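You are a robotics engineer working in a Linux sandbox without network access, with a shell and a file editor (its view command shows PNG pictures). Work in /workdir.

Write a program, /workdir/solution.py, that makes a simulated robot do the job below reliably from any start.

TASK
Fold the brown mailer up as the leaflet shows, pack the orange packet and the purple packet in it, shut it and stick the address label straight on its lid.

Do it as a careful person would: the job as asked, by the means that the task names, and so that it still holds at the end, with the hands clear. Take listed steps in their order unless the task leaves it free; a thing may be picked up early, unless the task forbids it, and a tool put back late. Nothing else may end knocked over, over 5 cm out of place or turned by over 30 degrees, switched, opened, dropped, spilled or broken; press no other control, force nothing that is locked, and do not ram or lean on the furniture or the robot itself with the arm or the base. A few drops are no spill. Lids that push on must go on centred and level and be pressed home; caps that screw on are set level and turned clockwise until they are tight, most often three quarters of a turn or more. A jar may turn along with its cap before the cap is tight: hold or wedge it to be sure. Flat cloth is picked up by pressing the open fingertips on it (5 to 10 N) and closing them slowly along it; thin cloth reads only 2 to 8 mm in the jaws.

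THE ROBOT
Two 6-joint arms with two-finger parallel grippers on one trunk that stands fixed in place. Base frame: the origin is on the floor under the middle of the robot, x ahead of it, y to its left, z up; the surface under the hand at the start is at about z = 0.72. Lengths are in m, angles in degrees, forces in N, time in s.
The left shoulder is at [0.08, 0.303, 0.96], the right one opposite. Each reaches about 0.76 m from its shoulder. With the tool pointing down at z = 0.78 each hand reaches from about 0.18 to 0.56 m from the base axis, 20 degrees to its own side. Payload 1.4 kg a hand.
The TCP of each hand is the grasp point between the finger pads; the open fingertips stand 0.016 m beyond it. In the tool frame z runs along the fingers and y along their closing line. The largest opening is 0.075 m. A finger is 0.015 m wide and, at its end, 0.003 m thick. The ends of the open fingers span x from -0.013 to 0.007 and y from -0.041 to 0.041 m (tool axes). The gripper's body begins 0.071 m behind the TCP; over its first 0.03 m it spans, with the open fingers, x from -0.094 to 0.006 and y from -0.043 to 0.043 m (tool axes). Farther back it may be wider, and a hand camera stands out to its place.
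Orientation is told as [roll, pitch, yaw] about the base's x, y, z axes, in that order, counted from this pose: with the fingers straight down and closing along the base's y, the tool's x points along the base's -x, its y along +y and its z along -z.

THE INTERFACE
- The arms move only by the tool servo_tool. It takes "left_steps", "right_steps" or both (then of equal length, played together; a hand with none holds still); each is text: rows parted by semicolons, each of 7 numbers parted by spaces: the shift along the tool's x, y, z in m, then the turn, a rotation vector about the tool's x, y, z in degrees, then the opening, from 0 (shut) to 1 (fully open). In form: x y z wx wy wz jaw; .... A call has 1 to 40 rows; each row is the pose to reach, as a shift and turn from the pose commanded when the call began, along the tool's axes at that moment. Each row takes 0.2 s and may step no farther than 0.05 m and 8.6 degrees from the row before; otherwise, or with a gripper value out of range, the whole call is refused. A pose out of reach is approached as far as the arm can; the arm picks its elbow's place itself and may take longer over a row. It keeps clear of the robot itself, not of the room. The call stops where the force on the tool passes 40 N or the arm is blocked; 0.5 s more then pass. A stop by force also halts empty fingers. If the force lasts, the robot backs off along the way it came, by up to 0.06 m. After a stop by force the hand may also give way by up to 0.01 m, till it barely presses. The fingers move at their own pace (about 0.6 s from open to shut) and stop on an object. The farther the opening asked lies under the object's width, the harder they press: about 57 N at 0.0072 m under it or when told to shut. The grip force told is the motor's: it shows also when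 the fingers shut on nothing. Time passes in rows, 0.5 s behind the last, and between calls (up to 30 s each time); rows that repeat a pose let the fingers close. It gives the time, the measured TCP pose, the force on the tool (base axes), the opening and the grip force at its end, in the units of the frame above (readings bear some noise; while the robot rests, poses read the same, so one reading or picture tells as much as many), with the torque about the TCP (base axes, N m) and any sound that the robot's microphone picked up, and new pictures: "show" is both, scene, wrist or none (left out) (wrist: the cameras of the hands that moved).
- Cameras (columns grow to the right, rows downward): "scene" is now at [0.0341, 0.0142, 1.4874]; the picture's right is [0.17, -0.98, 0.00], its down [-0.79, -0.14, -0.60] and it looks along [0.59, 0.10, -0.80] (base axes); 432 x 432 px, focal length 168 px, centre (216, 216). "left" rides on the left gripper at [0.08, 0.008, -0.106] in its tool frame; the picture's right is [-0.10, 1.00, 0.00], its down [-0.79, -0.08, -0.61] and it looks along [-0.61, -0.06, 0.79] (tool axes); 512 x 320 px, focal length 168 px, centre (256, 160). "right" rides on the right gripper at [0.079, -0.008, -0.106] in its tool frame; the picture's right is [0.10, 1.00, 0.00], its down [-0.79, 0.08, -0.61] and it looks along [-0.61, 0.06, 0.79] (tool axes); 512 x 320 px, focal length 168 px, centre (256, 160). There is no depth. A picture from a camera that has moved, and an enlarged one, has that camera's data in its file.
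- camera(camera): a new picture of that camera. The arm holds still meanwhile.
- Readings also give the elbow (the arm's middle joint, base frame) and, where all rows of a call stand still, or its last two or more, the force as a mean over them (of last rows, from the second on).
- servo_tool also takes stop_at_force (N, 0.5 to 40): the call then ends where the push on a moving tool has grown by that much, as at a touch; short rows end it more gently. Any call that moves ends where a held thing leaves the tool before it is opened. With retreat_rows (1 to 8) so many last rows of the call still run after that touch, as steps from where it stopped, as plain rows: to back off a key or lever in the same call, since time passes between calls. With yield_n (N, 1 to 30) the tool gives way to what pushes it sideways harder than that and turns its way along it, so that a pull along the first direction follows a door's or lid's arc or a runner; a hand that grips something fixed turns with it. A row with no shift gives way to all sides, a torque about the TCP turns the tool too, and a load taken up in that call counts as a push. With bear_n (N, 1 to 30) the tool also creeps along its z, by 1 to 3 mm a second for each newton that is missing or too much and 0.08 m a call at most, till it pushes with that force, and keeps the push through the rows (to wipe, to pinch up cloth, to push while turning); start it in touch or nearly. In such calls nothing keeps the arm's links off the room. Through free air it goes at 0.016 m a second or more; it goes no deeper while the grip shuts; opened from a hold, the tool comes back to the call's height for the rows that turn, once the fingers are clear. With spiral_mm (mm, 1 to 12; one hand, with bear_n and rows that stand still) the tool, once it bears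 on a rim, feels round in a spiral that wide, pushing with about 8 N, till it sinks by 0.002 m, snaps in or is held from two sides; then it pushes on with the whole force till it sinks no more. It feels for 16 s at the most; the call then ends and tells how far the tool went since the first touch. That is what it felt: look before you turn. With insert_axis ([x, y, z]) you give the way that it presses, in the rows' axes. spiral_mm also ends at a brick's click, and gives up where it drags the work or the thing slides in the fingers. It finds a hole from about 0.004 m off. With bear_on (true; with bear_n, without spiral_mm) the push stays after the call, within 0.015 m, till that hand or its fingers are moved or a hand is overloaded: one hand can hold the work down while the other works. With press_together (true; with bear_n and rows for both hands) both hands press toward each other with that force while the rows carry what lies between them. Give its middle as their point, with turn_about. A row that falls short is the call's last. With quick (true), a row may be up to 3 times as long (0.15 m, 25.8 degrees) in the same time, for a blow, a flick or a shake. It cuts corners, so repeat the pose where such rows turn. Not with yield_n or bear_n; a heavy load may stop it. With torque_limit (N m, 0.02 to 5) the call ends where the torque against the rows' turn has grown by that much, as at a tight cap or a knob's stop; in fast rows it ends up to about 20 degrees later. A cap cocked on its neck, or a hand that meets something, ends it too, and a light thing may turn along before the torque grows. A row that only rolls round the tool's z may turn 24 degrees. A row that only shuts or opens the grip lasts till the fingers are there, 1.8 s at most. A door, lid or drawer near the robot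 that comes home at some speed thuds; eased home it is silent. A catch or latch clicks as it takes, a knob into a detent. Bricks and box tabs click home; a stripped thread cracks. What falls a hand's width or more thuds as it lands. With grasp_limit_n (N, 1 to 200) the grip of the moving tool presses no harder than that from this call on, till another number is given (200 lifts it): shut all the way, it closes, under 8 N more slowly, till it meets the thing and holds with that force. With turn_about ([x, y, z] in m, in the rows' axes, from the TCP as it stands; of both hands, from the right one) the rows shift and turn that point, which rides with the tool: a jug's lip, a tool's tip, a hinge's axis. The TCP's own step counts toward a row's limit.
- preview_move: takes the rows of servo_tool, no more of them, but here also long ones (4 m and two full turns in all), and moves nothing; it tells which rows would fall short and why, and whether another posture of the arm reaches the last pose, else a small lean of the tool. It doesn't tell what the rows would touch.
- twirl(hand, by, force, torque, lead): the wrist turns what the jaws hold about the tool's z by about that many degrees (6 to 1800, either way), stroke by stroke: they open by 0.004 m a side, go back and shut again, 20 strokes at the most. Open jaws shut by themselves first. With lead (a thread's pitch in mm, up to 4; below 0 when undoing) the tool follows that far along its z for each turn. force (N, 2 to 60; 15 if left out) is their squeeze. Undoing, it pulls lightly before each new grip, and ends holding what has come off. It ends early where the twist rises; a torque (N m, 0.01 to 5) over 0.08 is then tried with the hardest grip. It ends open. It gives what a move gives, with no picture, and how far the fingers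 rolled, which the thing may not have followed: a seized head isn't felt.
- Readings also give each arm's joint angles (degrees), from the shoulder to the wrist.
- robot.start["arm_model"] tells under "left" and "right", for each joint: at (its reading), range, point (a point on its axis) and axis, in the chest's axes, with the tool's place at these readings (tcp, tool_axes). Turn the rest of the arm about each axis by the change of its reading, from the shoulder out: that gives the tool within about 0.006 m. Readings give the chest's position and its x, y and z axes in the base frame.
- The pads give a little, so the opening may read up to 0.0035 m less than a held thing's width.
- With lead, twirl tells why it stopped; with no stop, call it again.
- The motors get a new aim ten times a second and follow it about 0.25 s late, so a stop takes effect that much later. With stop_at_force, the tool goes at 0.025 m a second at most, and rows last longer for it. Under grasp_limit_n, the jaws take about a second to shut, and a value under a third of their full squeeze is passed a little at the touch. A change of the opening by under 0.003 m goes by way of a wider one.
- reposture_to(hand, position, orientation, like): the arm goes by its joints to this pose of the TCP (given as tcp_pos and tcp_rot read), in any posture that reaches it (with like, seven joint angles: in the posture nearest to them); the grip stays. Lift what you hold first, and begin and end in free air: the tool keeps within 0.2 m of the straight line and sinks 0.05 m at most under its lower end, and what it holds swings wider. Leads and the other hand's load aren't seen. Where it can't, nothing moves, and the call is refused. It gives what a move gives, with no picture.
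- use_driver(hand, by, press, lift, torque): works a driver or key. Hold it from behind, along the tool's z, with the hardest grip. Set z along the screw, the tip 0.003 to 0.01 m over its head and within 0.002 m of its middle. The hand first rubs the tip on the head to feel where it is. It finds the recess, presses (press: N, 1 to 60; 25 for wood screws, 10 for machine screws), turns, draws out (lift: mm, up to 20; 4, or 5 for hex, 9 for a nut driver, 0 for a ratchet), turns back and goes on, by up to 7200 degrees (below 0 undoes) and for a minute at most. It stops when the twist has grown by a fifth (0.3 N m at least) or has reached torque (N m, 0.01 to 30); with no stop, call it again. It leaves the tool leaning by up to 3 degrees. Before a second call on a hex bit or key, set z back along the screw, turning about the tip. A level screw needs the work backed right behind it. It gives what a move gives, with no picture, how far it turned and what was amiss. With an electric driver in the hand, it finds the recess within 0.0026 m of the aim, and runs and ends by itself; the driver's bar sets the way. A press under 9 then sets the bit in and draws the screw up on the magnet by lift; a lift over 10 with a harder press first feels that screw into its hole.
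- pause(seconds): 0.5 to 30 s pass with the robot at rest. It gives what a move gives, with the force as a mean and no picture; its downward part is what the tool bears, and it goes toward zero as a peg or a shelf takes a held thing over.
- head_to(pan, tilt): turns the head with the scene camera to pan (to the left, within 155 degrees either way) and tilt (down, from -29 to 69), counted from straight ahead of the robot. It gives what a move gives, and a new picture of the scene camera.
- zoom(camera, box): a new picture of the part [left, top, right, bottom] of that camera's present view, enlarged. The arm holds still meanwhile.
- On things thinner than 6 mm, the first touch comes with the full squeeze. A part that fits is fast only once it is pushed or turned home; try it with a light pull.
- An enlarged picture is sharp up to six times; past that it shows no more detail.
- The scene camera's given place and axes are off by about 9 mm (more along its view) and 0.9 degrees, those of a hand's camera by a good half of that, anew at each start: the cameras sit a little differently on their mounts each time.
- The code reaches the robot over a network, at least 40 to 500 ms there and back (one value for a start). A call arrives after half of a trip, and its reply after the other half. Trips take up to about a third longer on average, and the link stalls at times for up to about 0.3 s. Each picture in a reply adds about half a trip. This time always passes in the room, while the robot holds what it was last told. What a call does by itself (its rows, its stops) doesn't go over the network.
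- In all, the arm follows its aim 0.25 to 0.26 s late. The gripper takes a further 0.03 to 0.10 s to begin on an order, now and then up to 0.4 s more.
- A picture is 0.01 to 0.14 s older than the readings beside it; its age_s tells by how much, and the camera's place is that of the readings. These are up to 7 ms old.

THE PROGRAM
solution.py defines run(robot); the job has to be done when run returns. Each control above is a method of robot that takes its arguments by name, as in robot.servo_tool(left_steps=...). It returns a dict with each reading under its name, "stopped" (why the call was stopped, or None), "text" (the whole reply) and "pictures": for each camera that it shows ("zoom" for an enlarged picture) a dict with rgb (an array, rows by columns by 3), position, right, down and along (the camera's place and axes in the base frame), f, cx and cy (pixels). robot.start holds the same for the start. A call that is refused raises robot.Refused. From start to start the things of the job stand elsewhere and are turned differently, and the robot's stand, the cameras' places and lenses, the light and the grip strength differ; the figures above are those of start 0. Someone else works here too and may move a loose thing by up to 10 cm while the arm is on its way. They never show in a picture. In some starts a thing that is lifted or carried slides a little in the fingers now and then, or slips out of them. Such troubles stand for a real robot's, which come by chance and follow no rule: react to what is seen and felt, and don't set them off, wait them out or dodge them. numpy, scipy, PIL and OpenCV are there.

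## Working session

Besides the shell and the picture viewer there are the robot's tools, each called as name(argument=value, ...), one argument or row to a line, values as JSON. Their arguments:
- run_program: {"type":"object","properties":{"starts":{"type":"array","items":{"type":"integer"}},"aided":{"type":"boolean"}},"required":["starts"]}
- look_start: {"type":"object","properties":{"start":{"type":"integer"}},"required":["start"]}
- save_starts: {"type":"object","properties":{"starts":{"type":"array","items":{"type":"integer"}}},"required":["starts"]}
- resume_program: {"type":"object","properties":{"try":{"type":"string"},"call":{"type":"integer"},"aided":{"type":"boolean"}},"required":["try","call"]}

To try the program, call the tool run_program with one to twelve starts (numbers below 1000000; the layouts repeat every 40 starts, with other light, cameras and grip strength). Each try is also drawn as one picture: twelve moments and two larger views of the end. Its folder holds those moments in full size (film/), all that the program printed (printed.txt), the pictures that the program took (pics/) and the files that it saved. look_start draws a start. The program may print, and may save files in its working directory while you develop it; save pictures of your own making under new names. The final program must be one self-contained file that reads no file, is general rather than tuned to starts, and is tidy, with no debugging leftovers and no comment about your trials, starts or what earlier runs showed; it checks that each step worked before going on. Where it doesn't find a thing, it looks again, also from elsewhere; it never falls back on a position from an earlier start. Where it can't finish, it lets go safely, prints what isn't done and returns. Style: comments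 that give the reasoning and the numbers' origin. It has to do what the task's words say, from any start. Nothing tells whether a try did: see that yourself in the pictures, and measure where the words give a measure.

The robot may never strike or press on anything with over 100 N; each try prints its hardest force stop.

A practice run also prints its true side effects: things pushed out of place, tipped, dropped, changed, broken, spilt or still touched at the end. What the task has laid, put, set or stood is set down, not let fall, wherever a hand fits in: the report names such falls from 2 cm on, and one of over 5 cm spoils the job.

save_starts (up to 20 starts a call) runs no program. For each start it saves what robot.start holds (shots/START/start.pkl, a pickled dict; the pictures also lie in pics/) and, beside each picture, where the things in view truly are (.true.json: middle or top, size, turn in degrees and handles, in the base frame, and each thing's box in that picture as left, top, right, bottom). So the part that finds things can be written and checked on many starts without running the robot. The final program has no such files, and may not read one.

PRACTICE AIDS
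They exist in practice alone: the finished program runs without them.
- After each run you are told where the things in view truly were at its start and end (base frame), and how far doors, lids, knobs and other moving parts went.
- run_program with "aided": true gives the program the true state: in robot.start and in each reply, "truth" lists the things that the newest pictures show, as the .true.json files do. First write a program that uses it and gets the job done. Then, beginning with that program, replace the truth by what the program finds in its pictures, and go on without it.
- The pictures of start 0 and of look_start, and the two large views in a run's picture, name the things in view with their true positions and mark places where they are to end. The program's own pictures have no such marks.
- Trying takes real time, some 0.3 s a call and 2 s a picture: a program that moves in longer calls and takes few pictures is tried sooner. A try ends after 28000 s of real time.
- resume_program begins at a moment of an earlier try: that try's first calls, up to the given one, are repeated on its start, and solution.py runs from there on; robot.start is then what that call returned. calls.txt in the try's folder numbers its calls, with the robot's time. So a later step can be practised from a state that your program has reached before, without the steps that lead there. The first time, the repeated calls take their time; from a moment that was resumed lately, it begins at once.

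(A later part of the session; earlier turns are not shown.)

```bash
cd /workdir && cat src/72_walls.py src/74_ears.py src/76_sides.py dev/harness.py
```

```text
# ------------------------------------------------------ front and back walls

KEPT = 0.58                         # the share of its bend that a crease keeps...
SETTING_S = 8                       # ...after it has been held bent for this long
OTHER = {"left": "right", "right": "left"}


def pinch_up(bench, hand, pin, axes, span, lean):
    """Bend a flat panel up with one hand: one finger pins the card at `pin`, the other closes on the
    panel's edge `span` away, and the hand rocks back on the first finger. `axes(lean)` is its stance."""
    def rocked(angle, width):
        return placed((*pin, CARD), axes(angle), (0, side * width / 2, 0))

    side = np.sign((axes(0) - axes(10))[2, 1])
    press = (0, 0, -14)
    wide = min(span + 9, FULL_OPENING)
    start = rocked(-3, wide)
    bench.go({hand: [(start.shifted(z * Z), wide) for z in (30, 8)]})
    bench.go({hand: [(start.shifted(-2 * Z), wide), (start.shifted(-2 * Z), wide, press)]}, 5)
    bench.go({hand: [(rocked(-3, span), span - 20, press)]}, rest=3, grasp_limit_n=14)
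    dbg(bench, "shut", hand)
    bench.go({hand: [(rocked(a, span - a / 10), span - 20, press) for a in np.linspace(-3, lean, 6)[1:]]})
    dbg(bench, "leant", hand)
    end = rocked(lean / 2, span)
    bench.go({hand: [(end, span - 20, press), (end, wide), (end, wide), (rocked(lean / 3, wide).shifted(10 * Z), wide)]})
    dbg(bench, "off", hand)


def raise_front_wall(bench, hand):
    for lean in (24, 33):
        pinch_up(bench, hand, (50, -42), lambda lean: stance(180, 8, lean), 65, lean)
        relocate(bench)

    def on_wall(angle):
        depth = np.interp(angle, (18, 55, 105), (18, 14, 13))
        wall, axes = folded("front", {"front": angle}), stance(180, 28, np.interp(angle, (60, 105), (-14, 0)))
        if angle < 102:
            return placed(wall @ (40, -107.2, 0), axes, flank(-1, depth))
        return placed(wall @ (40, depth - 107.2, 0), axes, flank(-1, 0))

    holder, held = OTHER[hand], Pose((50, 30, CARD), stance(180, 40, -5))
    start = on_wall(18).shifted(-12 * Y)
    bench.go({hand: [start.shifted(50 * Z)]}, grasp_limit_n=200)
    bench.go({holder: [(held.shifted(z * Z), 36) for z in (60, 10)], hand: [start.shifted(50 * Z), start]})
    bench.hold_down(holder, held, 36)
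    path = [(on_wall(a), 0, 3 * np.array((0, sin(max(a, 80)), cos(max(a, 80))))) for a in range(18, 145, 14)]
    bench.go({hand: path[:-2]}, 8)
    dbg(bench, "116", hand)
    bench.follow(hand, path[-2:])
    bench.rig.reply = bench.rig.robot.pause(seconds=SETTING_S)
    dbg(bench, "140", hand, holder, cam=hand)
    bench.go({hand: [on_wall(120), on_wall(95), on_wall(70), on_wall(70).shifted(50 * Z)]})
    bench.go({holder: [(held, 36), (held.shifted(70 * Z), 36)]})
    dbg(bench, "off", cam=hand)


def raise_back_wall(bench, hand):
    """Lift the lid by its far edge, and swing it on until the back wall's crease has set upright."""
    holder, held = OTHER[hand], Pose((40, -12, CARD), stance(195, 16, -2))

    def on_edge(angle, depth, clear=0.0, sag=0.0):
        wing = folded("wing", {"back": angle, "lid": sag})
        axes = stance(*blend(angle, {0: (70, -5, -30), 8: (70, -5, -30), 22: (75, 0, -42), 32: (78, 5, -42), 55: (80, 10, -30), 100: (85, 12, -5)}))
        if angle > 90:
            return placed(wing @ (86, 198 - depth, -clear), axes, front_edge(0))
        return placed(wing @ (86, 198 + clear, 0), axes, front_edge(depth))

    start = on_edge(0, 0, 8)
    bench.go({holder: [held.shifted(70 * Z), held.shifted(12 * Z)], hand: [start.shifted(70 * Z), start.shifted(12 * Z)]})
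    bench.hold_down(holder, held)
    way = np.array((-0.34, -0.94, 0))
    for _ in range(3):
        bench.go({hand: [start.shifted(12 * Z)]})
        level = bench.feel_edge(hand, on_edge(0, 0), 8 * way)
        bench.go({hand: [(on_edge(a, 0, sag=min(a, 15)).shifted(level), 0, f * way)
                         for a, f in ((0, 8), (8, 8), (16, 7), (24, 6), (32, 5), (42, 4), (52, 3))]}, 12, rest=10)
        dbg(bench, "50", hand, cam=hand)
        bench.go({hand: [on_edge(50, 0, 15), on_edge(30, 0, 20)]})
        dbg(bench, "let go", hand, cam=hand)
        if DRY or LASTA["B"] > 15:
            break
    aside = Pose((152, 0, CARD), stance(180, 42, 0))
    bench.go({holder: [held, held.shifted(70 * Z), (aside.shifted(70 * Z), 60), (aside.shifted(10 * Z), 60)]})
    bench.hold_down(holder, aside, 60)
    dbg(bench, "seat", hand, cam="scene")
    relocate(bench)
    rest = 27 if DRY else LASTA["B"]
    bench.go({hand: [on_edge(rest, 30, 12), on_edge(rest, 30)]}, 15)
    bench.go({hand: [(on_edge(a, np.interp(a, (rest, 90), (30, 22)), sag=7), 0, (0, -1.5, 0))
                     for a in np.linspace(rest, 140, 10)]}, 8)
    bench.rig.reply = bench.rig.robot.pause(seconds=SETTING_S)
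    dbg(bench, "138", hand, holder, cam="scene")
    bench.go({hand: [on_edge(a, 22) for a in (125, 110, 95, 80, 70)] + [on_edge(70, 0).shifted(60 * X)]})
    bench.go({holder: [(aside, 60), (aside.shifted(70 * Z), 60)]})
    dbg(bench, "off", hand, cam="scene")


def right_walls(bench, hand):
    """Nudge the front and back walls upright: a crease stays wherever it is left a little under its set."""
    front = [Pose((68, y, z), stance(180, 35, -12)) for y, z in ((-95, 110), (-95, 42), (-57, 42))]
    bench.go({hand: front[:2]})
    bench.go({hand: [(front[2], 0, 2 * Y), (front[2], 0, 2 * Y), front[1]]}, 8)
    back = [Pose((x, y, 125), stance(85, 25, -5)) for x, y in ((150, 0), (150, 120), (100, 120), (100, 58))]
    bench.go({hand: [front[0], *back[:3]]})
    bench.go({hand: [(back[3], 0, -2 * Y), (back[3], 0, -2 * Y), back[2]]}, 12)
    bench.go({hand: back[1::-1]})
    dbg(bench, "righted", hand, cam="truth")


# -------------------------------------------------------------------- ears

# Strokes that turn an ear in: by its angle, the stance in which only the fingertips touch the card.
EAR_STROKES = {
    1: [{-25: (90, 45, 10), 0: (90, 45, 10), 40: (88, 50, 5), 70: (82, 56, -8), 110: (80, 60, -16)},
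        {25: (180, 42, -26), 90: (180, 42, -26), 154: (190, 42, -20)}],
    -1: [{-25: (180, 20, -24), 0: (180, 20, -24), 45: (180, 38, -14), 90: (165, 44, -10), 154: (145, 42, -4)}]}


def turn_ear(bench, hand, side):
    """`side` is 1 for the back ear, -1 for the front one."""
    def on_ear(angle, force=0.0):
        along, inward = np.array([(cos(angle), -side * sin(angle), 0), (-sin(angle), -side * cos(angle), 0)])
        height = np.interp(angle, (55, 70, 140), (16, 22, 15))
        return Pose((80, side * 52.5, height) + 36 * along - 5 * inward, stance(*blend(angle, stroke))), 0, force * inward

    for stroke in EAR_STROKES[side]:
        first, last = min(stroke), max(stroke)
        start = on_ear(first)[0]
        bench.go({hand: [start.shifted((50, -30 * side, 40)), start.shifted((35, 0, 5)), start]})
        bench.go({hand: [on_ear(a, 3 if a < 60 else 2) for a in range(first + 25, last, 18)]}, 8)
        bench.follow(hand, [on_ear(last, 2)])
        bench.rig.reply = bench.rig.robot.pause(seconds=SETTING_S if last > 150 else 2)
        dbg(bench, "most", hand, cam="truth")
        end = on_ear(0.45 * last - 10)[0]
        bench.go({hand: [on_ear(a * last) for a in (0.85, 0.7, 0.55)] + [end, end.shifted((50, 0, 50))]}, 15)
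    dbg(bench, "off", hand, cam="truth")


# -------------------------------------------------------------- side walls

def side_panel(outer, bend):
    """The inner wall's pose; `bend` is that of the two creases at the wall's top together."""
    top = min(0.8 * bend, 80)
    return folded("inner", {"outer": outer, "top": top, "inner": bend - top})


def raise_side(bench, hand):
    def on_edge(outer, bend, clear=0.0):
        axes = stance(90, np.interp(outer + bend, (0, 50), (-3, -32)), -20)
        return placed(side_panel(outer, bend) @ (197.7 + clear, 0, 0), axes, flank(1, 0))

    def astride(bend, depth, opening, clear=0.0):
        """The outer finger's pad on the free edge, `depth` up from its tip."""
        return placed(side_panel(0, bend) @ (197.7 + clear, 0, 0), stance(90, 0, -20), (0, -opening / 2, -depth)), opening

    for _ in range(5):
        bench.go({hand: [on_edge(0, 0, 9).shifted(z * Z) for z in (50, 12)]})
        level = bench.feel_edge(hand, on_edge(0, 0), -5 * X)
        bench.go({hand: [(on_edge(o, b).shifted(level), 0, -f * X) for o, b, f in (
            (0, 0, 5.5), (3, 10, 5.5), (6, 20, 5.5), (8, 30, 7), (8, 45, 7), (8, 58, 5))]}, 10, rest=10)
        dbg(bench, "stroke", hand, cam="truth")
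        if DRY or np.linalg.norm(bench.rig.tip(hand).p - bench.rig.aim(hand).p) > 5:
            break
    bench.go({hand: [on_edge(8, 58, 15), astride(40, 0, 50, 25), astride(18, 14, 70, 10)]})
    bench.go({hand: [(*astride(b, 14, w), -2 * X) for b, w in ((18, 66), (32, 60), (46, 50), (60, 40), (75, 26))]
              + [astride(90, 20, 10)]}, 8)

    def gripping(outer, bend):
        return placed(side_panel(outer, bend) @ (197.7, 0, CARD / 2), stance(90, 90 - outer - bend, -20), (0, 0, -20))

    bench.go({hand: [gripping(0, 90)]}, rest=3)
    dbg(bench, "gripped", hand, cam="truth")
    assert DRY or LASTA.get("Rt", 0) + LASTA.get("Ri", 0) > 60
    bench.go({hand: [(gripping(o, 90 - 0.88 * o), 0, 3 * np.array((-sin(o), 0, cos(o)))) for o in range(15, 91, 15)]}, 8, rest=15)
    dbg(bench, "up", hand, cam="truth")
    end = gripping(45, 45)
    bench.go({hand: [gripping(68, 32), end, (end, 20), (end, 20), (end.shifted(35 * Z), 20)]}, 12)
    dbg(bench, "let go", hand, cam="truth")


def roll_side(bench, hand):
    def on_inner(outer, bend, depth, out=0.0, opening=0.0):
        """The inner finger's tip on the inner wall's outer face, `depth` from its free edge."""
        side = np.interp(outer + bend, (150, 210), (3.3, 0))
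        return placed(side_panel(outer, bend) @ (197.7 - depth, 0, 0), stance(90, out, -20), (0, opening / 2 + side, 0))

    start = on_inner(45, 45, 18, 12).shifted(25 * X)
    bench.go({hand: [start.shifted(35 * Z), start]})
    bench.go({hand: [(on_inner(o, b, 18, out, w), w, (-2, 0, 0)) for o, b, out, w in (
        (45, 45, 12, 0), (70, 54, 12, 25), (85, 66, 18, 55), (90, 84, 24, 70))]}, 12)
    dbg(bench, "over", hand, cam="truth")
    bench.go({hand: [(on_inner(90, b, 18, out, w), w) for b, out, w in ((90, 24, 51), (110, 17, 45))]}, 8)
    dbg(bench, "110", hand, cam="truth")
    bench.go({hand: [(on_inner(90, b, 18, out, w), w) for b, out, w in ((135, 9, 37), (150, 5, 29))]}, 8)
    dbg(bench, "150", hand, cam="truth")
    home = Pose((79.7, 0, 22), stance(90, 0, -20))
    bench.go({hand: [(home.shifted(-4 * X), 20), (home, 11)]}, 8, rest=2)
    dbg(bench, "11", hand, cam=hand)
    bench.go({hand: [(home, 0)]}, 8, rest=3, grasp_limit_n=25)
    dbg(bench, "pinched", hand, cam=hand)
    bench.go({hand: [(home, 30), (home, 30), (home.shifted(70 * Z), 30)]}, grasp_limit_n=200)
    dbg(bench, "off", hand, cam=hand + " scene")


# development only: logging, state saving and restoring
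import pickle,time,os,traceback
np.set_printoptions(precision=1,suppress=True,linewidth=200)
def log(*a):
    with open('log.txt','a') as f: print(*[round(float(x),2) if isinstance(x,(float,np.floating)) else x for x in a],file=f)
SHORT={'front wall':'F','back wall':'B','lid':'Lid','tuck flap':'Tk'}
for _s in('left','right'):
    for _n,_k in(('front ear','fe'),('back ear','be'),('outer wall','o'),('wall top','t'),('inner wall','i'),('lid wing','w')): SHORT[_s+' '+_n]=_s[0].upper()+_k
class Spy:
    def __init__(s,robot,n=0): s.r=robot;s.start=robot.start;s.Refused=robot.Refused;s.n=n;s.T={};s.eat(robot.start)
    def eat(s,r):
        s.now={t['name']:t for t in r.get('truth') or []};s.T.update(s.now)
    def __getattr__(s,k):
        def f(**kw):
            r=getattr(s.r,k)(**kw);s.n+=1;s.eat(r)
            if k=='servo_tool':
                for l in r['text'].split('\n'):
                    if not l.startswith(('left_','right_','time_s','chest','head pan')) and 'joints allow' not in l and 'stops so far' not in l: log('   !',s.n,l.replace(', approached as far as the arm can','')[:200]);s.bad=s.__dict__.get('bad',0)+('out of reach' in l)+3*('passed its limit' in l);assert s.bad<3
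            return r
        return f
def truth_box(rig):
    m=rig.robot.T['brown mailer'];return on_table(m['centre'][0]*1000,m['centre'][1]*1000,m['yaw'])
def angles(rig): return {SHORT[n[13:]]:t['now'] for n,t in rig.robot.now.items() if n[13:] in SHORT}
def say(rig,tag,box=None,*hands):
    m=rig.robot.T.get('brown mailer');s=f"#{rig.robot.n} t{rig.reply['time_s']:.0f} {tag}"
    if m: s+=f" M{[round(v*1000) for v in m['centre']]} y{m['yaw']:.0f} t{m['tilt']} "+' '.join(f'{k}={v:.0f}' for k,v in sorted(angles(rig).items()) if abs(v)>.5)
    for h in hands:
        B=(box or Pose()).inverse();s+=f" |{h[0]} {B@rig.tip(h).p} e{B.R@(rig.tip(h).p-rig.aim(h).p)} F{(B.R@rig.reply[h+'_wrist_force']).round().astype(int)} w{rig.width(h):.1f}"
    log(s)
NS=[0]
def keep(p,tag):
    NS[0]+=1;im=np.ascontiguousarray((p.rgb if hasattr(p,'rgb') else p)[...,::-1].astype('u1'));cv2.putText(im,tag,(4,16),0,.55,(0,255,255),2);cv2.imwrite(f's{NS[0]:02d}.jpg',im)
def snap(rig,tag,box,cam='scene',r=170):
    p=rig.head_picture(box@(0,20,30),r) if cam=='scene' else rig.hand_picture(cam);keep(p,tag)
    pickle.dump((tag,cam,p.rgb.astype('u1'),p.pose.p,p.pose.R,p.f,p.centre,rig.robot.now,box.p,box.R),open(f's{NS[0]:02d}.pkl','wb'));return p
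def _enc(o):
    if isinstance(o,(Pose,Arm,Picture)): return ('@',type(o).__name__,{k:_enc(v) for k,v in o.__dict__.items() if k not in('rgb','smooth','redness')})
    if isinstance(o,dict): return {k:_enc(v) for k,v in o.items()}
    return o
def _dec(o):
    if isinstance(o,tuple) and len(o)==3 and isinstance(o[0],str) and o[0]=='@':
        x=object.__new__(globals()[o[1]]);x.__dict__=_dec(o[2]);return x
    if isinstance(o,dict): return {k:_dec(v) for k,v in o.items()}
    return o
def save(rig,name,**extra):
    pickle.dump((rig.robot.n,_enc({k:v for k,v in rig.__dict__.items() if k not in('robot',)}),_enc(extra)),open(f'state_{name}.pkl','wb'));log('SAVED',name,'call',rig.robot.n)
def load(robot,run,name):
    n,d,e=pickle.load(open(f'/workdir/runs/{run}/state_{name}.pkl','rb'));rig=object.__new__(Rig);rig.__dict__=_dec(d);rig.robot=Spy(robot,n)
    return rig,_dec(e)
_send=Rig.send
def _send2(s,rows,o):
    for h,p in rows.items():
        r=[joint_room(h,x[0]) for x in p]
        if min(r)<1.01: log('   ! limit',h,sum(x<1.01 for x in r),'of',len(r))
    return _send(s,rows,o)
Rig.send=_send2
def run(robot):
    try: main(robot)
    except Exception as e: log('EXC',repr(e),[(f.name,f.line[:60]) for f in traceback.extract_tb(e.__traceback__)[1:5]])
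def dbg(bench,tag,*hands,cam=None,r=190):
    rig=bench.rig
    if cam:
        for c in cam.split(): rig.hand_picture(hands[0]) if c=='truth' and not DRY else snap(rig,tag,bench.box,c,r)
    s=f"#{rig.robot.n} t{rig.reply['time_s']:.0f} {tag}";m=rig.robot.now.get('brown mailer')
    if m:
        d=bench.box.inverse()@truth_box(rig);d=rig.__dict__.setdefault('d0',d).inverse()@d;s+=f" d[{d.p[0]:.0f} {d.p[1]:.0f} {d.yaw:.0f}]"+(f" tilt{m['tilt']}" if m['tilt'] else '')
    A=angles(rig);s+=' '+' '.join(f'{k}={v:.0f}' for k,v in sorted(A.items()) if abs(v-LASTA.get(k,0))>1);LASTA.update({k:v for k,v in A.items() if abs(v-LASTA.get(k,0))>1})
    I=lambda v:str(np.rint(v).astype(int))
    for h in hands:
        f=np.array((-SIDE[h],1,1));R=bench.box.R.T
        s+=f" |{h[0]} {bench.tip(h).p} e{I(f*(R@(rig.tip(h).p-rig.aim(h).p)))} F{I(f*(R@rig.reply[h+'_wrist_force']))}"+(f" w{rig.width(h):.1f}" if rig.width(h)>.5 else '')
    log(s)
LASTA={}
DRY=False
def relocate(bench):
    rig=bench.rig;rig.head_picture(bench.box.p,200);bench.box=truth_box(rig)@rig.d0.inverse()
VERB=True
```

```bash
cd /workdir && cat dev/e2.py dev/e3.py dev/e1.py dev/dry.py dev/design.py dev/handmodel.py dev/lib.py
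```

```text
def main(robot):
    rig,e=load(robot,'051_start1','held');bench=Bench(rig,e['B'])
    del EAR_STROKES[1][0];s=EAR_STROKES[-1][0];del s[-25],s[0]
    turn_ear(bench,'right',1);turn_ear(bench,'right',-1)
    raise_side(bench,'right')
    right_walls(bench,'right')
    save(rig,'raised',B=bench.box)
    roll_side(bench,'right')
    relocate(bench);save(rig,'side',B=bench.box)
def main(robot):
    rig,e=load(robot,'036_start1','front');bench=Bench(rig,e['B']);hand='right';dbg(bench,'',hand,'left')
    held=Pose((50, 30, CARD), stance(180, 40, -5))
    def on_wall(angle):
        depth = 10
        wall, axes = folded("front", {"front": angle}), stance(180, 28, np.interp(angle, (60, 105), (-14, -8)))
        if angle < 102: return placed(wall @ (45, -107.2, 0), axes, flank(-1, depth))
        return placed(wall @ (45, depth - 107.2, 0), axes, flank(-1, 0))
    s=on_wall(55)
    bench.go({'left': [(held.shifted(z * Z), 36) for z in (80, 10)], hand: [s.shifted(60 * Z), s]});bench.hold_down('left',held,36)
    bench.go({hand:[(on_wall(a), 0, 3 * np.array((0, sin(a), cos(a)))) for a in range(80, 145, 14)]},8)
    for f in(5,10,18,28):
        bench.go({hand:[(on_wall(145), 0, f * np.array((0, .3, -.95)))]},8,rest=5);dbg(bench,str(f),hand,cam='truth')
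    rig.reply=rig.robot.pause(seconds=25);dbg(bench,'held',hand,cam='right')
    bench.go({hand: [on_wall(120), on_wall(95), on_wall(70), on_wall(70).shifted(50 * Z)]});dbg(bench,'off',hand,cam='truth')
def main(robot):
    rig,e=load(robot,'044_start1','back');bench=Bench(rig,e['B']);dbg(bench,'')
    aside = Pose((152, 0, CARD), stance(180, 42, 0))
    bench.go({'left':[(aside.shifted(z*Z),60) for z in(70,10)]});bench.hold_down('left',aside,60);relocate(bench)
    for ear in('back ear','front ear'): turn_ear(bench,'right',ear)
    relocate(bench);save(rig,'ears',B=bench.box)
# ideal dry run of solution.py: reports hand-hand gaps, joint room, keep-out
import os,sys;os.chdir('/tmp')
exec(compile(open('/workdir/solution.py').read(),'/workdir/solution.py','exec'));exec(open('/workdir/dev/handmodel.py').read())
def where(): return [f'{f.name}:{f.line[:70]}' for f in traceback.extract_stack() if f.filename.endswith('solution.py') and f.name not in('move','go','send')][-1]
def _dsend(s,rows,o):
    w={}
    for i in range(len(next(iter(rows.values())))):
        for h,p in rows.items(): s.arms[h].command=p[i][0];s.arms[h].opening=p[i][1]
        parts={h:arm_parts(h,s.aim(h),round(s.arms[h].opening)) for h in HANDS};g=gap(*parts.values())
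        if g[0]<12: w['hands']=min(w.get('hands',(99,)),(round(g[0]),*g[1:],i))
        for h in rows:
            q=inverse(h,rows[h][i][0]);m=np.minimum(q-JOINT_LOW,JOINT_HIGH-q);a=np.vstack(list(parts[h].values()))
            if m.min()<5: w[h]=min(w.get(h,(99,)),(round(m.min()),'joint',int(m.argmin()),i))
            b=np.linalg.norm(np.maximum(0,np.c_[a[:,0]-166,abs(a[:,2]-802)-53]),axis=1).min()
            if b<8: w['bar']=(h,i)
            if min(parts[h][k][:,2].min() for k in parts[h] if k!='finger')<725: w['table']=(h,i)
    if w: print(w,where())
Rig.send=_dsend;Rig.read=lambda s,h:s.arms[h].command;Rig.width=lambda s,h:s.arms[h].opening
pushing=lambda h,t,f:t;dbg=snap=say=log=save=keep=relocate=lambda *a,**k:None
_fe=Bench.feel_edge;Bench.feel_edge=lambda *a,**k:0*_fe(*a,**k)
class FR:
    start={};Refused=Exception
    def __getattr__(s,k): return lambda **kw:{}
DRY=True
try: main(FR());print('dry done')
except Exception as e: print('dry stop',repr(e),traceback.extract_tb(e.__traceback__)[-1].line)
exec(open('/workdir/dev/lib.py').read());exec(open('/workdir/dev/handmodel.py').read())
def _r(x0,x1,y0,y1): return [(x0,y0),(x1,y0),(x1,y1),(x0,y1)]
EAR=[(80,55.7),(127.8,59),(127.8,90),(102,103.7),(80,105.2)]
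POLY={'floor':_r(-83,83,-52.5,52.5),'front':_r(-80,80,-107.2,-52.5),'back':_r(-80,80,52.5,107.2),'lid':_r(-72,72,107.2,209.2),
 'tuck':[(-67,209.2),(67,209.2),(67,236),(61,251),(45,257.7),(-45,257.7),(-61,251),(-67,236)],'back ear':EAR,'front ear':[(x,-y) for x,y in EAR],
 'wing':[(72,110),(85,114),(98,124),(111,138),(117.5,153),(117.5,186),(72,202.5)],'outer':_r(83.2,138.2,-54,54),'top':_r(138.2,145.1,-50,50),'inner':[(145.1,-50),(197.7,-47),(200.7,-37),(200.7,37),(197.7,47),(145.1,50)]}
SDF={}
for k,P in POLY.items():
    m=np.ones((1400,1400),'u1');cv2.fillPoly(m,[np.rint(np.array(P)*2+700).astype('i4')],0);SDF[k]=cv2.distanceTransform(m,cv2.DIST_L2,5)/2
MID=('floor','front','back','lid','tuck')
def split(A):
    """keys may be prefixed 'L ' or 'R '"""
    return {s:{**{k:v for k,v in A.items() if k[1]!=' '},**{k[2:]:v for k,v in A.items() if k[:2]==s+' '}} for s in 'LR'}
def card_gap(pts,A,skip=()):
    out=(999,'');S=split(A)
    for k in POLY:
        for s in('R' if k in MID else 'LR'):
            n=k if k in MID else s+' '+k
            if n in skip or k in skip: continue
            q=folded(k,S[s]).inverse()@(pts*((-1,1,1) if s=='L' else 1));ij=np.clip(np.rint(q[:,:2]*2+700).astype(int),0,1399)
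            out=min(out,(np.hypot(SDF[k][ij[:,1],ij[:,0]],q[:,2]-1.5).min()-1.5,n))
    return out
BOXES=[on_table(x,y,-90) for x,y in((380,0),(335,50),(335,-50),(415,60),(415,-60))]
def check(P,A,boxes=BOXES,tip=14,skip=()):
    """P: hand->(pose in mailer frame, opening). Worst margins."""
    r={}
    def upd(k,v):
        v=v if isinstance(v,tuple) else (v,)
        r[k]=min(r.get(k,(999,)),v)
    for i,B in enumerate(boxes):
        parts={h:arm_parts(h,B@T,op) for h,(T,op) in P.items()}
        for h,(T,op) in P.items():
            q=inverse(h,B@T);m=np.minimum(q-JOINT_LOW,JOINT_HIGH-q);upd('q'+h[0],(m.min(),int(m.argmin()),i))
            a=np.vstack(list(parts[h].values()));upd('bar',np.linalg.norm(np.maximum(0,np.c_[a[:,0]-166,abs(a[:,2]-802)-53]),axis=1).min())
            if i==0:
                a=B.inverse()@a;a=a[(T.inverse()@a)[:,2]<-tip];upd('card'+h[0],card_gap(a,A,skip));upd('table',a[:,2].min())
        if len(P)==2 and i in(0,1): upd('hands',gap(*parts.values()))
    return r
def show(tag,r): print(tag,' '.join(f"{k}={v[0]:.0f}{'/'+','.join(map(str,v[1:])) if len(v)>1 else ''}" for k,v in r.items()))
def draw(P,A,tag='',B=BOXES[0],views=((0,90),(0,0),(90,0))):
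    ims=[];S=split(A)
    for az,el in views:
        V=(rz(az)@rx(90-el)).T;im=np.full((330,400,3),255,'u1');f=lambda p:np.rint((p-(0,20,110 if el<80 else 0))@V.T[:,:2]*(.9,-.9)+(200,190)).astype('i4')
        for k in POLY:
            for s in('R' if k in MID else 'LR'):
                cv2.polylines(im,[f((folded(k,S[s])@np.c_[POLY[k],np.full(len(POLY[k]),1.5)])*((-1,1,1) if s=='L' else 1))],True,(0,90,160),1)
        for h,(T,op) in P.items():
            for k,a in arm_parts(h,B@T,op).items():
                u=f(B.inverse()@a);u=u[(u>=0).all(1)&(u<(400,330)).all(1)];im[u[:,1],u[:,0]]=(255,0,0) if h=='left' else(0,0,220)
        cv2.putText(im,tag,(3,14),0,.5,(0,0,0),1);ims.append(im)
    return np.hstack(ims)
def worst(rs,W=dict(hands=.7,bar=1,table=3)):
    v=np.array([x[0]*W.get(k,1) for r in rs for k,x in r.items()]);return -3*np.log(np.exp(-np.clip(v,-200,200)/3).sum())
def opt(fn,x0,sig,lo=None,hi=None,n=14,it=14,seed=0):
    """fn(x)->list of check results"""
    g=np.random.default_rng(seed);m=np.array(x0,float);s=np.array(sig,float);best=(worst(fn(m)),m)
    for _ in range(it):
        c=m+s*g.standard_normal((n,len(m)));c=np.clip(c,lo,hi) if lo is not None else c
        v=np.array([worst(fn(x)) for x in c]);o=np.argsort(-v)
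        if v[o[0]]>best[0]: best=(v[o[0]],c[o[0]])
        e=np.vstack([c[o[:n//4]],best[1]]);s=.6*s+.4*np.sqrt(((e-m)**2).mean(0));m=e.mean(0)
    print('best',round(best[0],1),best[1].round());[show('  ',r) for r in fn(best[1])];return best[1]
def H(p,hd,lx,ly): return hand_at(p,hd,np.hypot(lx,ly),atan2(ly,lx))
def quick(T,As,boxes,op=0,tip=12,skip=()):
    """margins of a right-hand pose: (card, joints, table, bar)"""
    f=finger_pts(op);a=T@np.vstack([f[f[:,2]<-tip],BODY,CAM]);d=-(T.inverse()@a)[:,2];w=np.interp(d,(12,60),(3,1))
    c=999
    for A in As:
        S=split(A)
        for k in POLY:
            if k in skip: continue
            q=folded(k,S['R']).inverse()@a;ij=np.clip(np.rint(q[:,:2]*2+700).astype(int),0,1399)
            c=min(c,((np.hypot(SDF[k][ij[:,1],ij[:,0]],q[:,2]-1.5)-1.5)*w).min())
    return c,min(joint_room('right',B@T) for B in boxes),a[d>60,2].min(),min(np.linalg.norm(np.maximum(0,np.c_[b[:,0]-166,abs(b[:,2]-802)-53]),axis=1).min() for b in(B@a for B in boxes))
def dp(keys,axes,fn,jump):
    from scipy.ndimage import maximum_filter
    from multiprocessing import Pool
    import itertools
    G=list(itertools.product(*axes));sh=[len(a) for a in axes]
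    with Pool() as p: V=[np.array(p.starmap(fn,[(k,g) for g in G])).reshape(sh+[-1]) for k in keys]
    S=[-np.exp(-np.clip(v,-50,99)/4).sum(-1) for v in V];acc=[S[0]]
    for s in S[1:]: acc.append(s+maximum_filter(acc[-1],[2*j+1 for j in jump],mode='nearest'))
    i=np.unravel_index(acc[-1].argmax(),sh);out=[]
    for n in range(len(keys)-1,-1,-1):
        out.append((keys[n],[int(a[j]) for a,j in zip(axes,i)],V[n][i].round().astype(int)))
        if n:
            sl=tuple(slice(max(0,j-k),j+k+1) for j,k in zip(i,jump));m=acc[n-1][sl];i=tuple(s.start+j for s,j in zip(sl,np.unravel_index(m.argmax(),m.shape)))
    for o in out[::-1]: print(*o)
# offline: point clouds of the hand for clearance checks
from scipy.spatial import cKDTree
def _box(lo,hi,s=11):
    g=np.stack(np.meshgrid(*[np.linspace(a,b,max(2,int((b-a)/s)+1)) for a,b in zip(lo,hi)]),-1).reshape(-1,3)
    return g[((g==lo)|(g==hi)).any(1)]
def _cyl(a,b,r):
    a=np.array(a,float);b=np.array(b,float);d=unit(b-a);u=unit(np.cross(d,(.3,.5,.81)));v=np.cross(d,u)
    return np.array([a+(b-a)*t+r*(u*cos(k)+v*sin(k)) for t in np.linspace(0,1,int(np.linalg.norm(b-a)/16)+2) for k in range(0,360,30)]+[a,b])
import functools
@functools.cache
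def finger_pts(op):
    P=[]
    for z in np.linspace(0,-80,21):
        x1=np.interp(-z,[0,80],[6,8]);x0=np.interp(-z,[0,42,66,80],[-6,-50,-92,-92]);y0=op/2-z*.05;y1=op/2+np.interp(-z,[0,26,60,80],[3.3,8.6,25,30])
        for x in np.linspace(x0,x1,int((x1-x0)/12)+2):
            for y in(y0,y1,-y0,-y1):P.append((x,y,z))
    return np.array(P)
BODY=np.vstack([_box((-94,-43,-100),(6,43,-83)),_cyl((-44,0,-100),(-44,0,-205),30),_box((-94,-15,-122),(-70,15,-100))])
CAM=np.vstack([_box((74,-18,-148),(102,18,-120)),_cyl((-14,0,-137),(80,0,-137),5)])
def arm_parts(h,T,op=0):
    q=inverse(h,T);b=arm_base(h);R=rz(q[0]);e=b+R@(20*X+ry(q[1])@(0,0,264));Rf=R@ry(q[1]+q[2]);w=e+Rf@(245,0,60);Rw=R@ry(q[1]+q[2]+q[3])
    return dict(finger=T@finger_pts(op),body=T@BODY,cam=T@CAM,fore=_cyl(e+Rf@(40,0,55),w,32),w4=Pose(w,Rw)@_cyl((0,-35,0),(0,35,0),30),w5=Pose(w,Rw)@_cyl((74,0,30),(74,0,88),30))
def gap(A,B):
    a,b=np.vstack(list(A.values())),np.vstack(list(B.values()));d,j=cKDTree(a).query(b,distance_upper_bound=70);i=d.argmin()
    if not np.isfinite(d[i]): return (70,)
    nm=lambda P,i:list(P)[np.searchsorted(np.cumsum([len(v) for v in P.values()]),i,'right')]
    return d[i],nm(A,j[i]),nm(B,i)
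import glob,pickle,json,sys,time
for _f in sorted(glob.glob('/workdir/src/*.py')): exec(compile(open(_f).read(),_f,'exec'))
np.set_printoptions(precision=1,suppress=True,linewidth=170)
```

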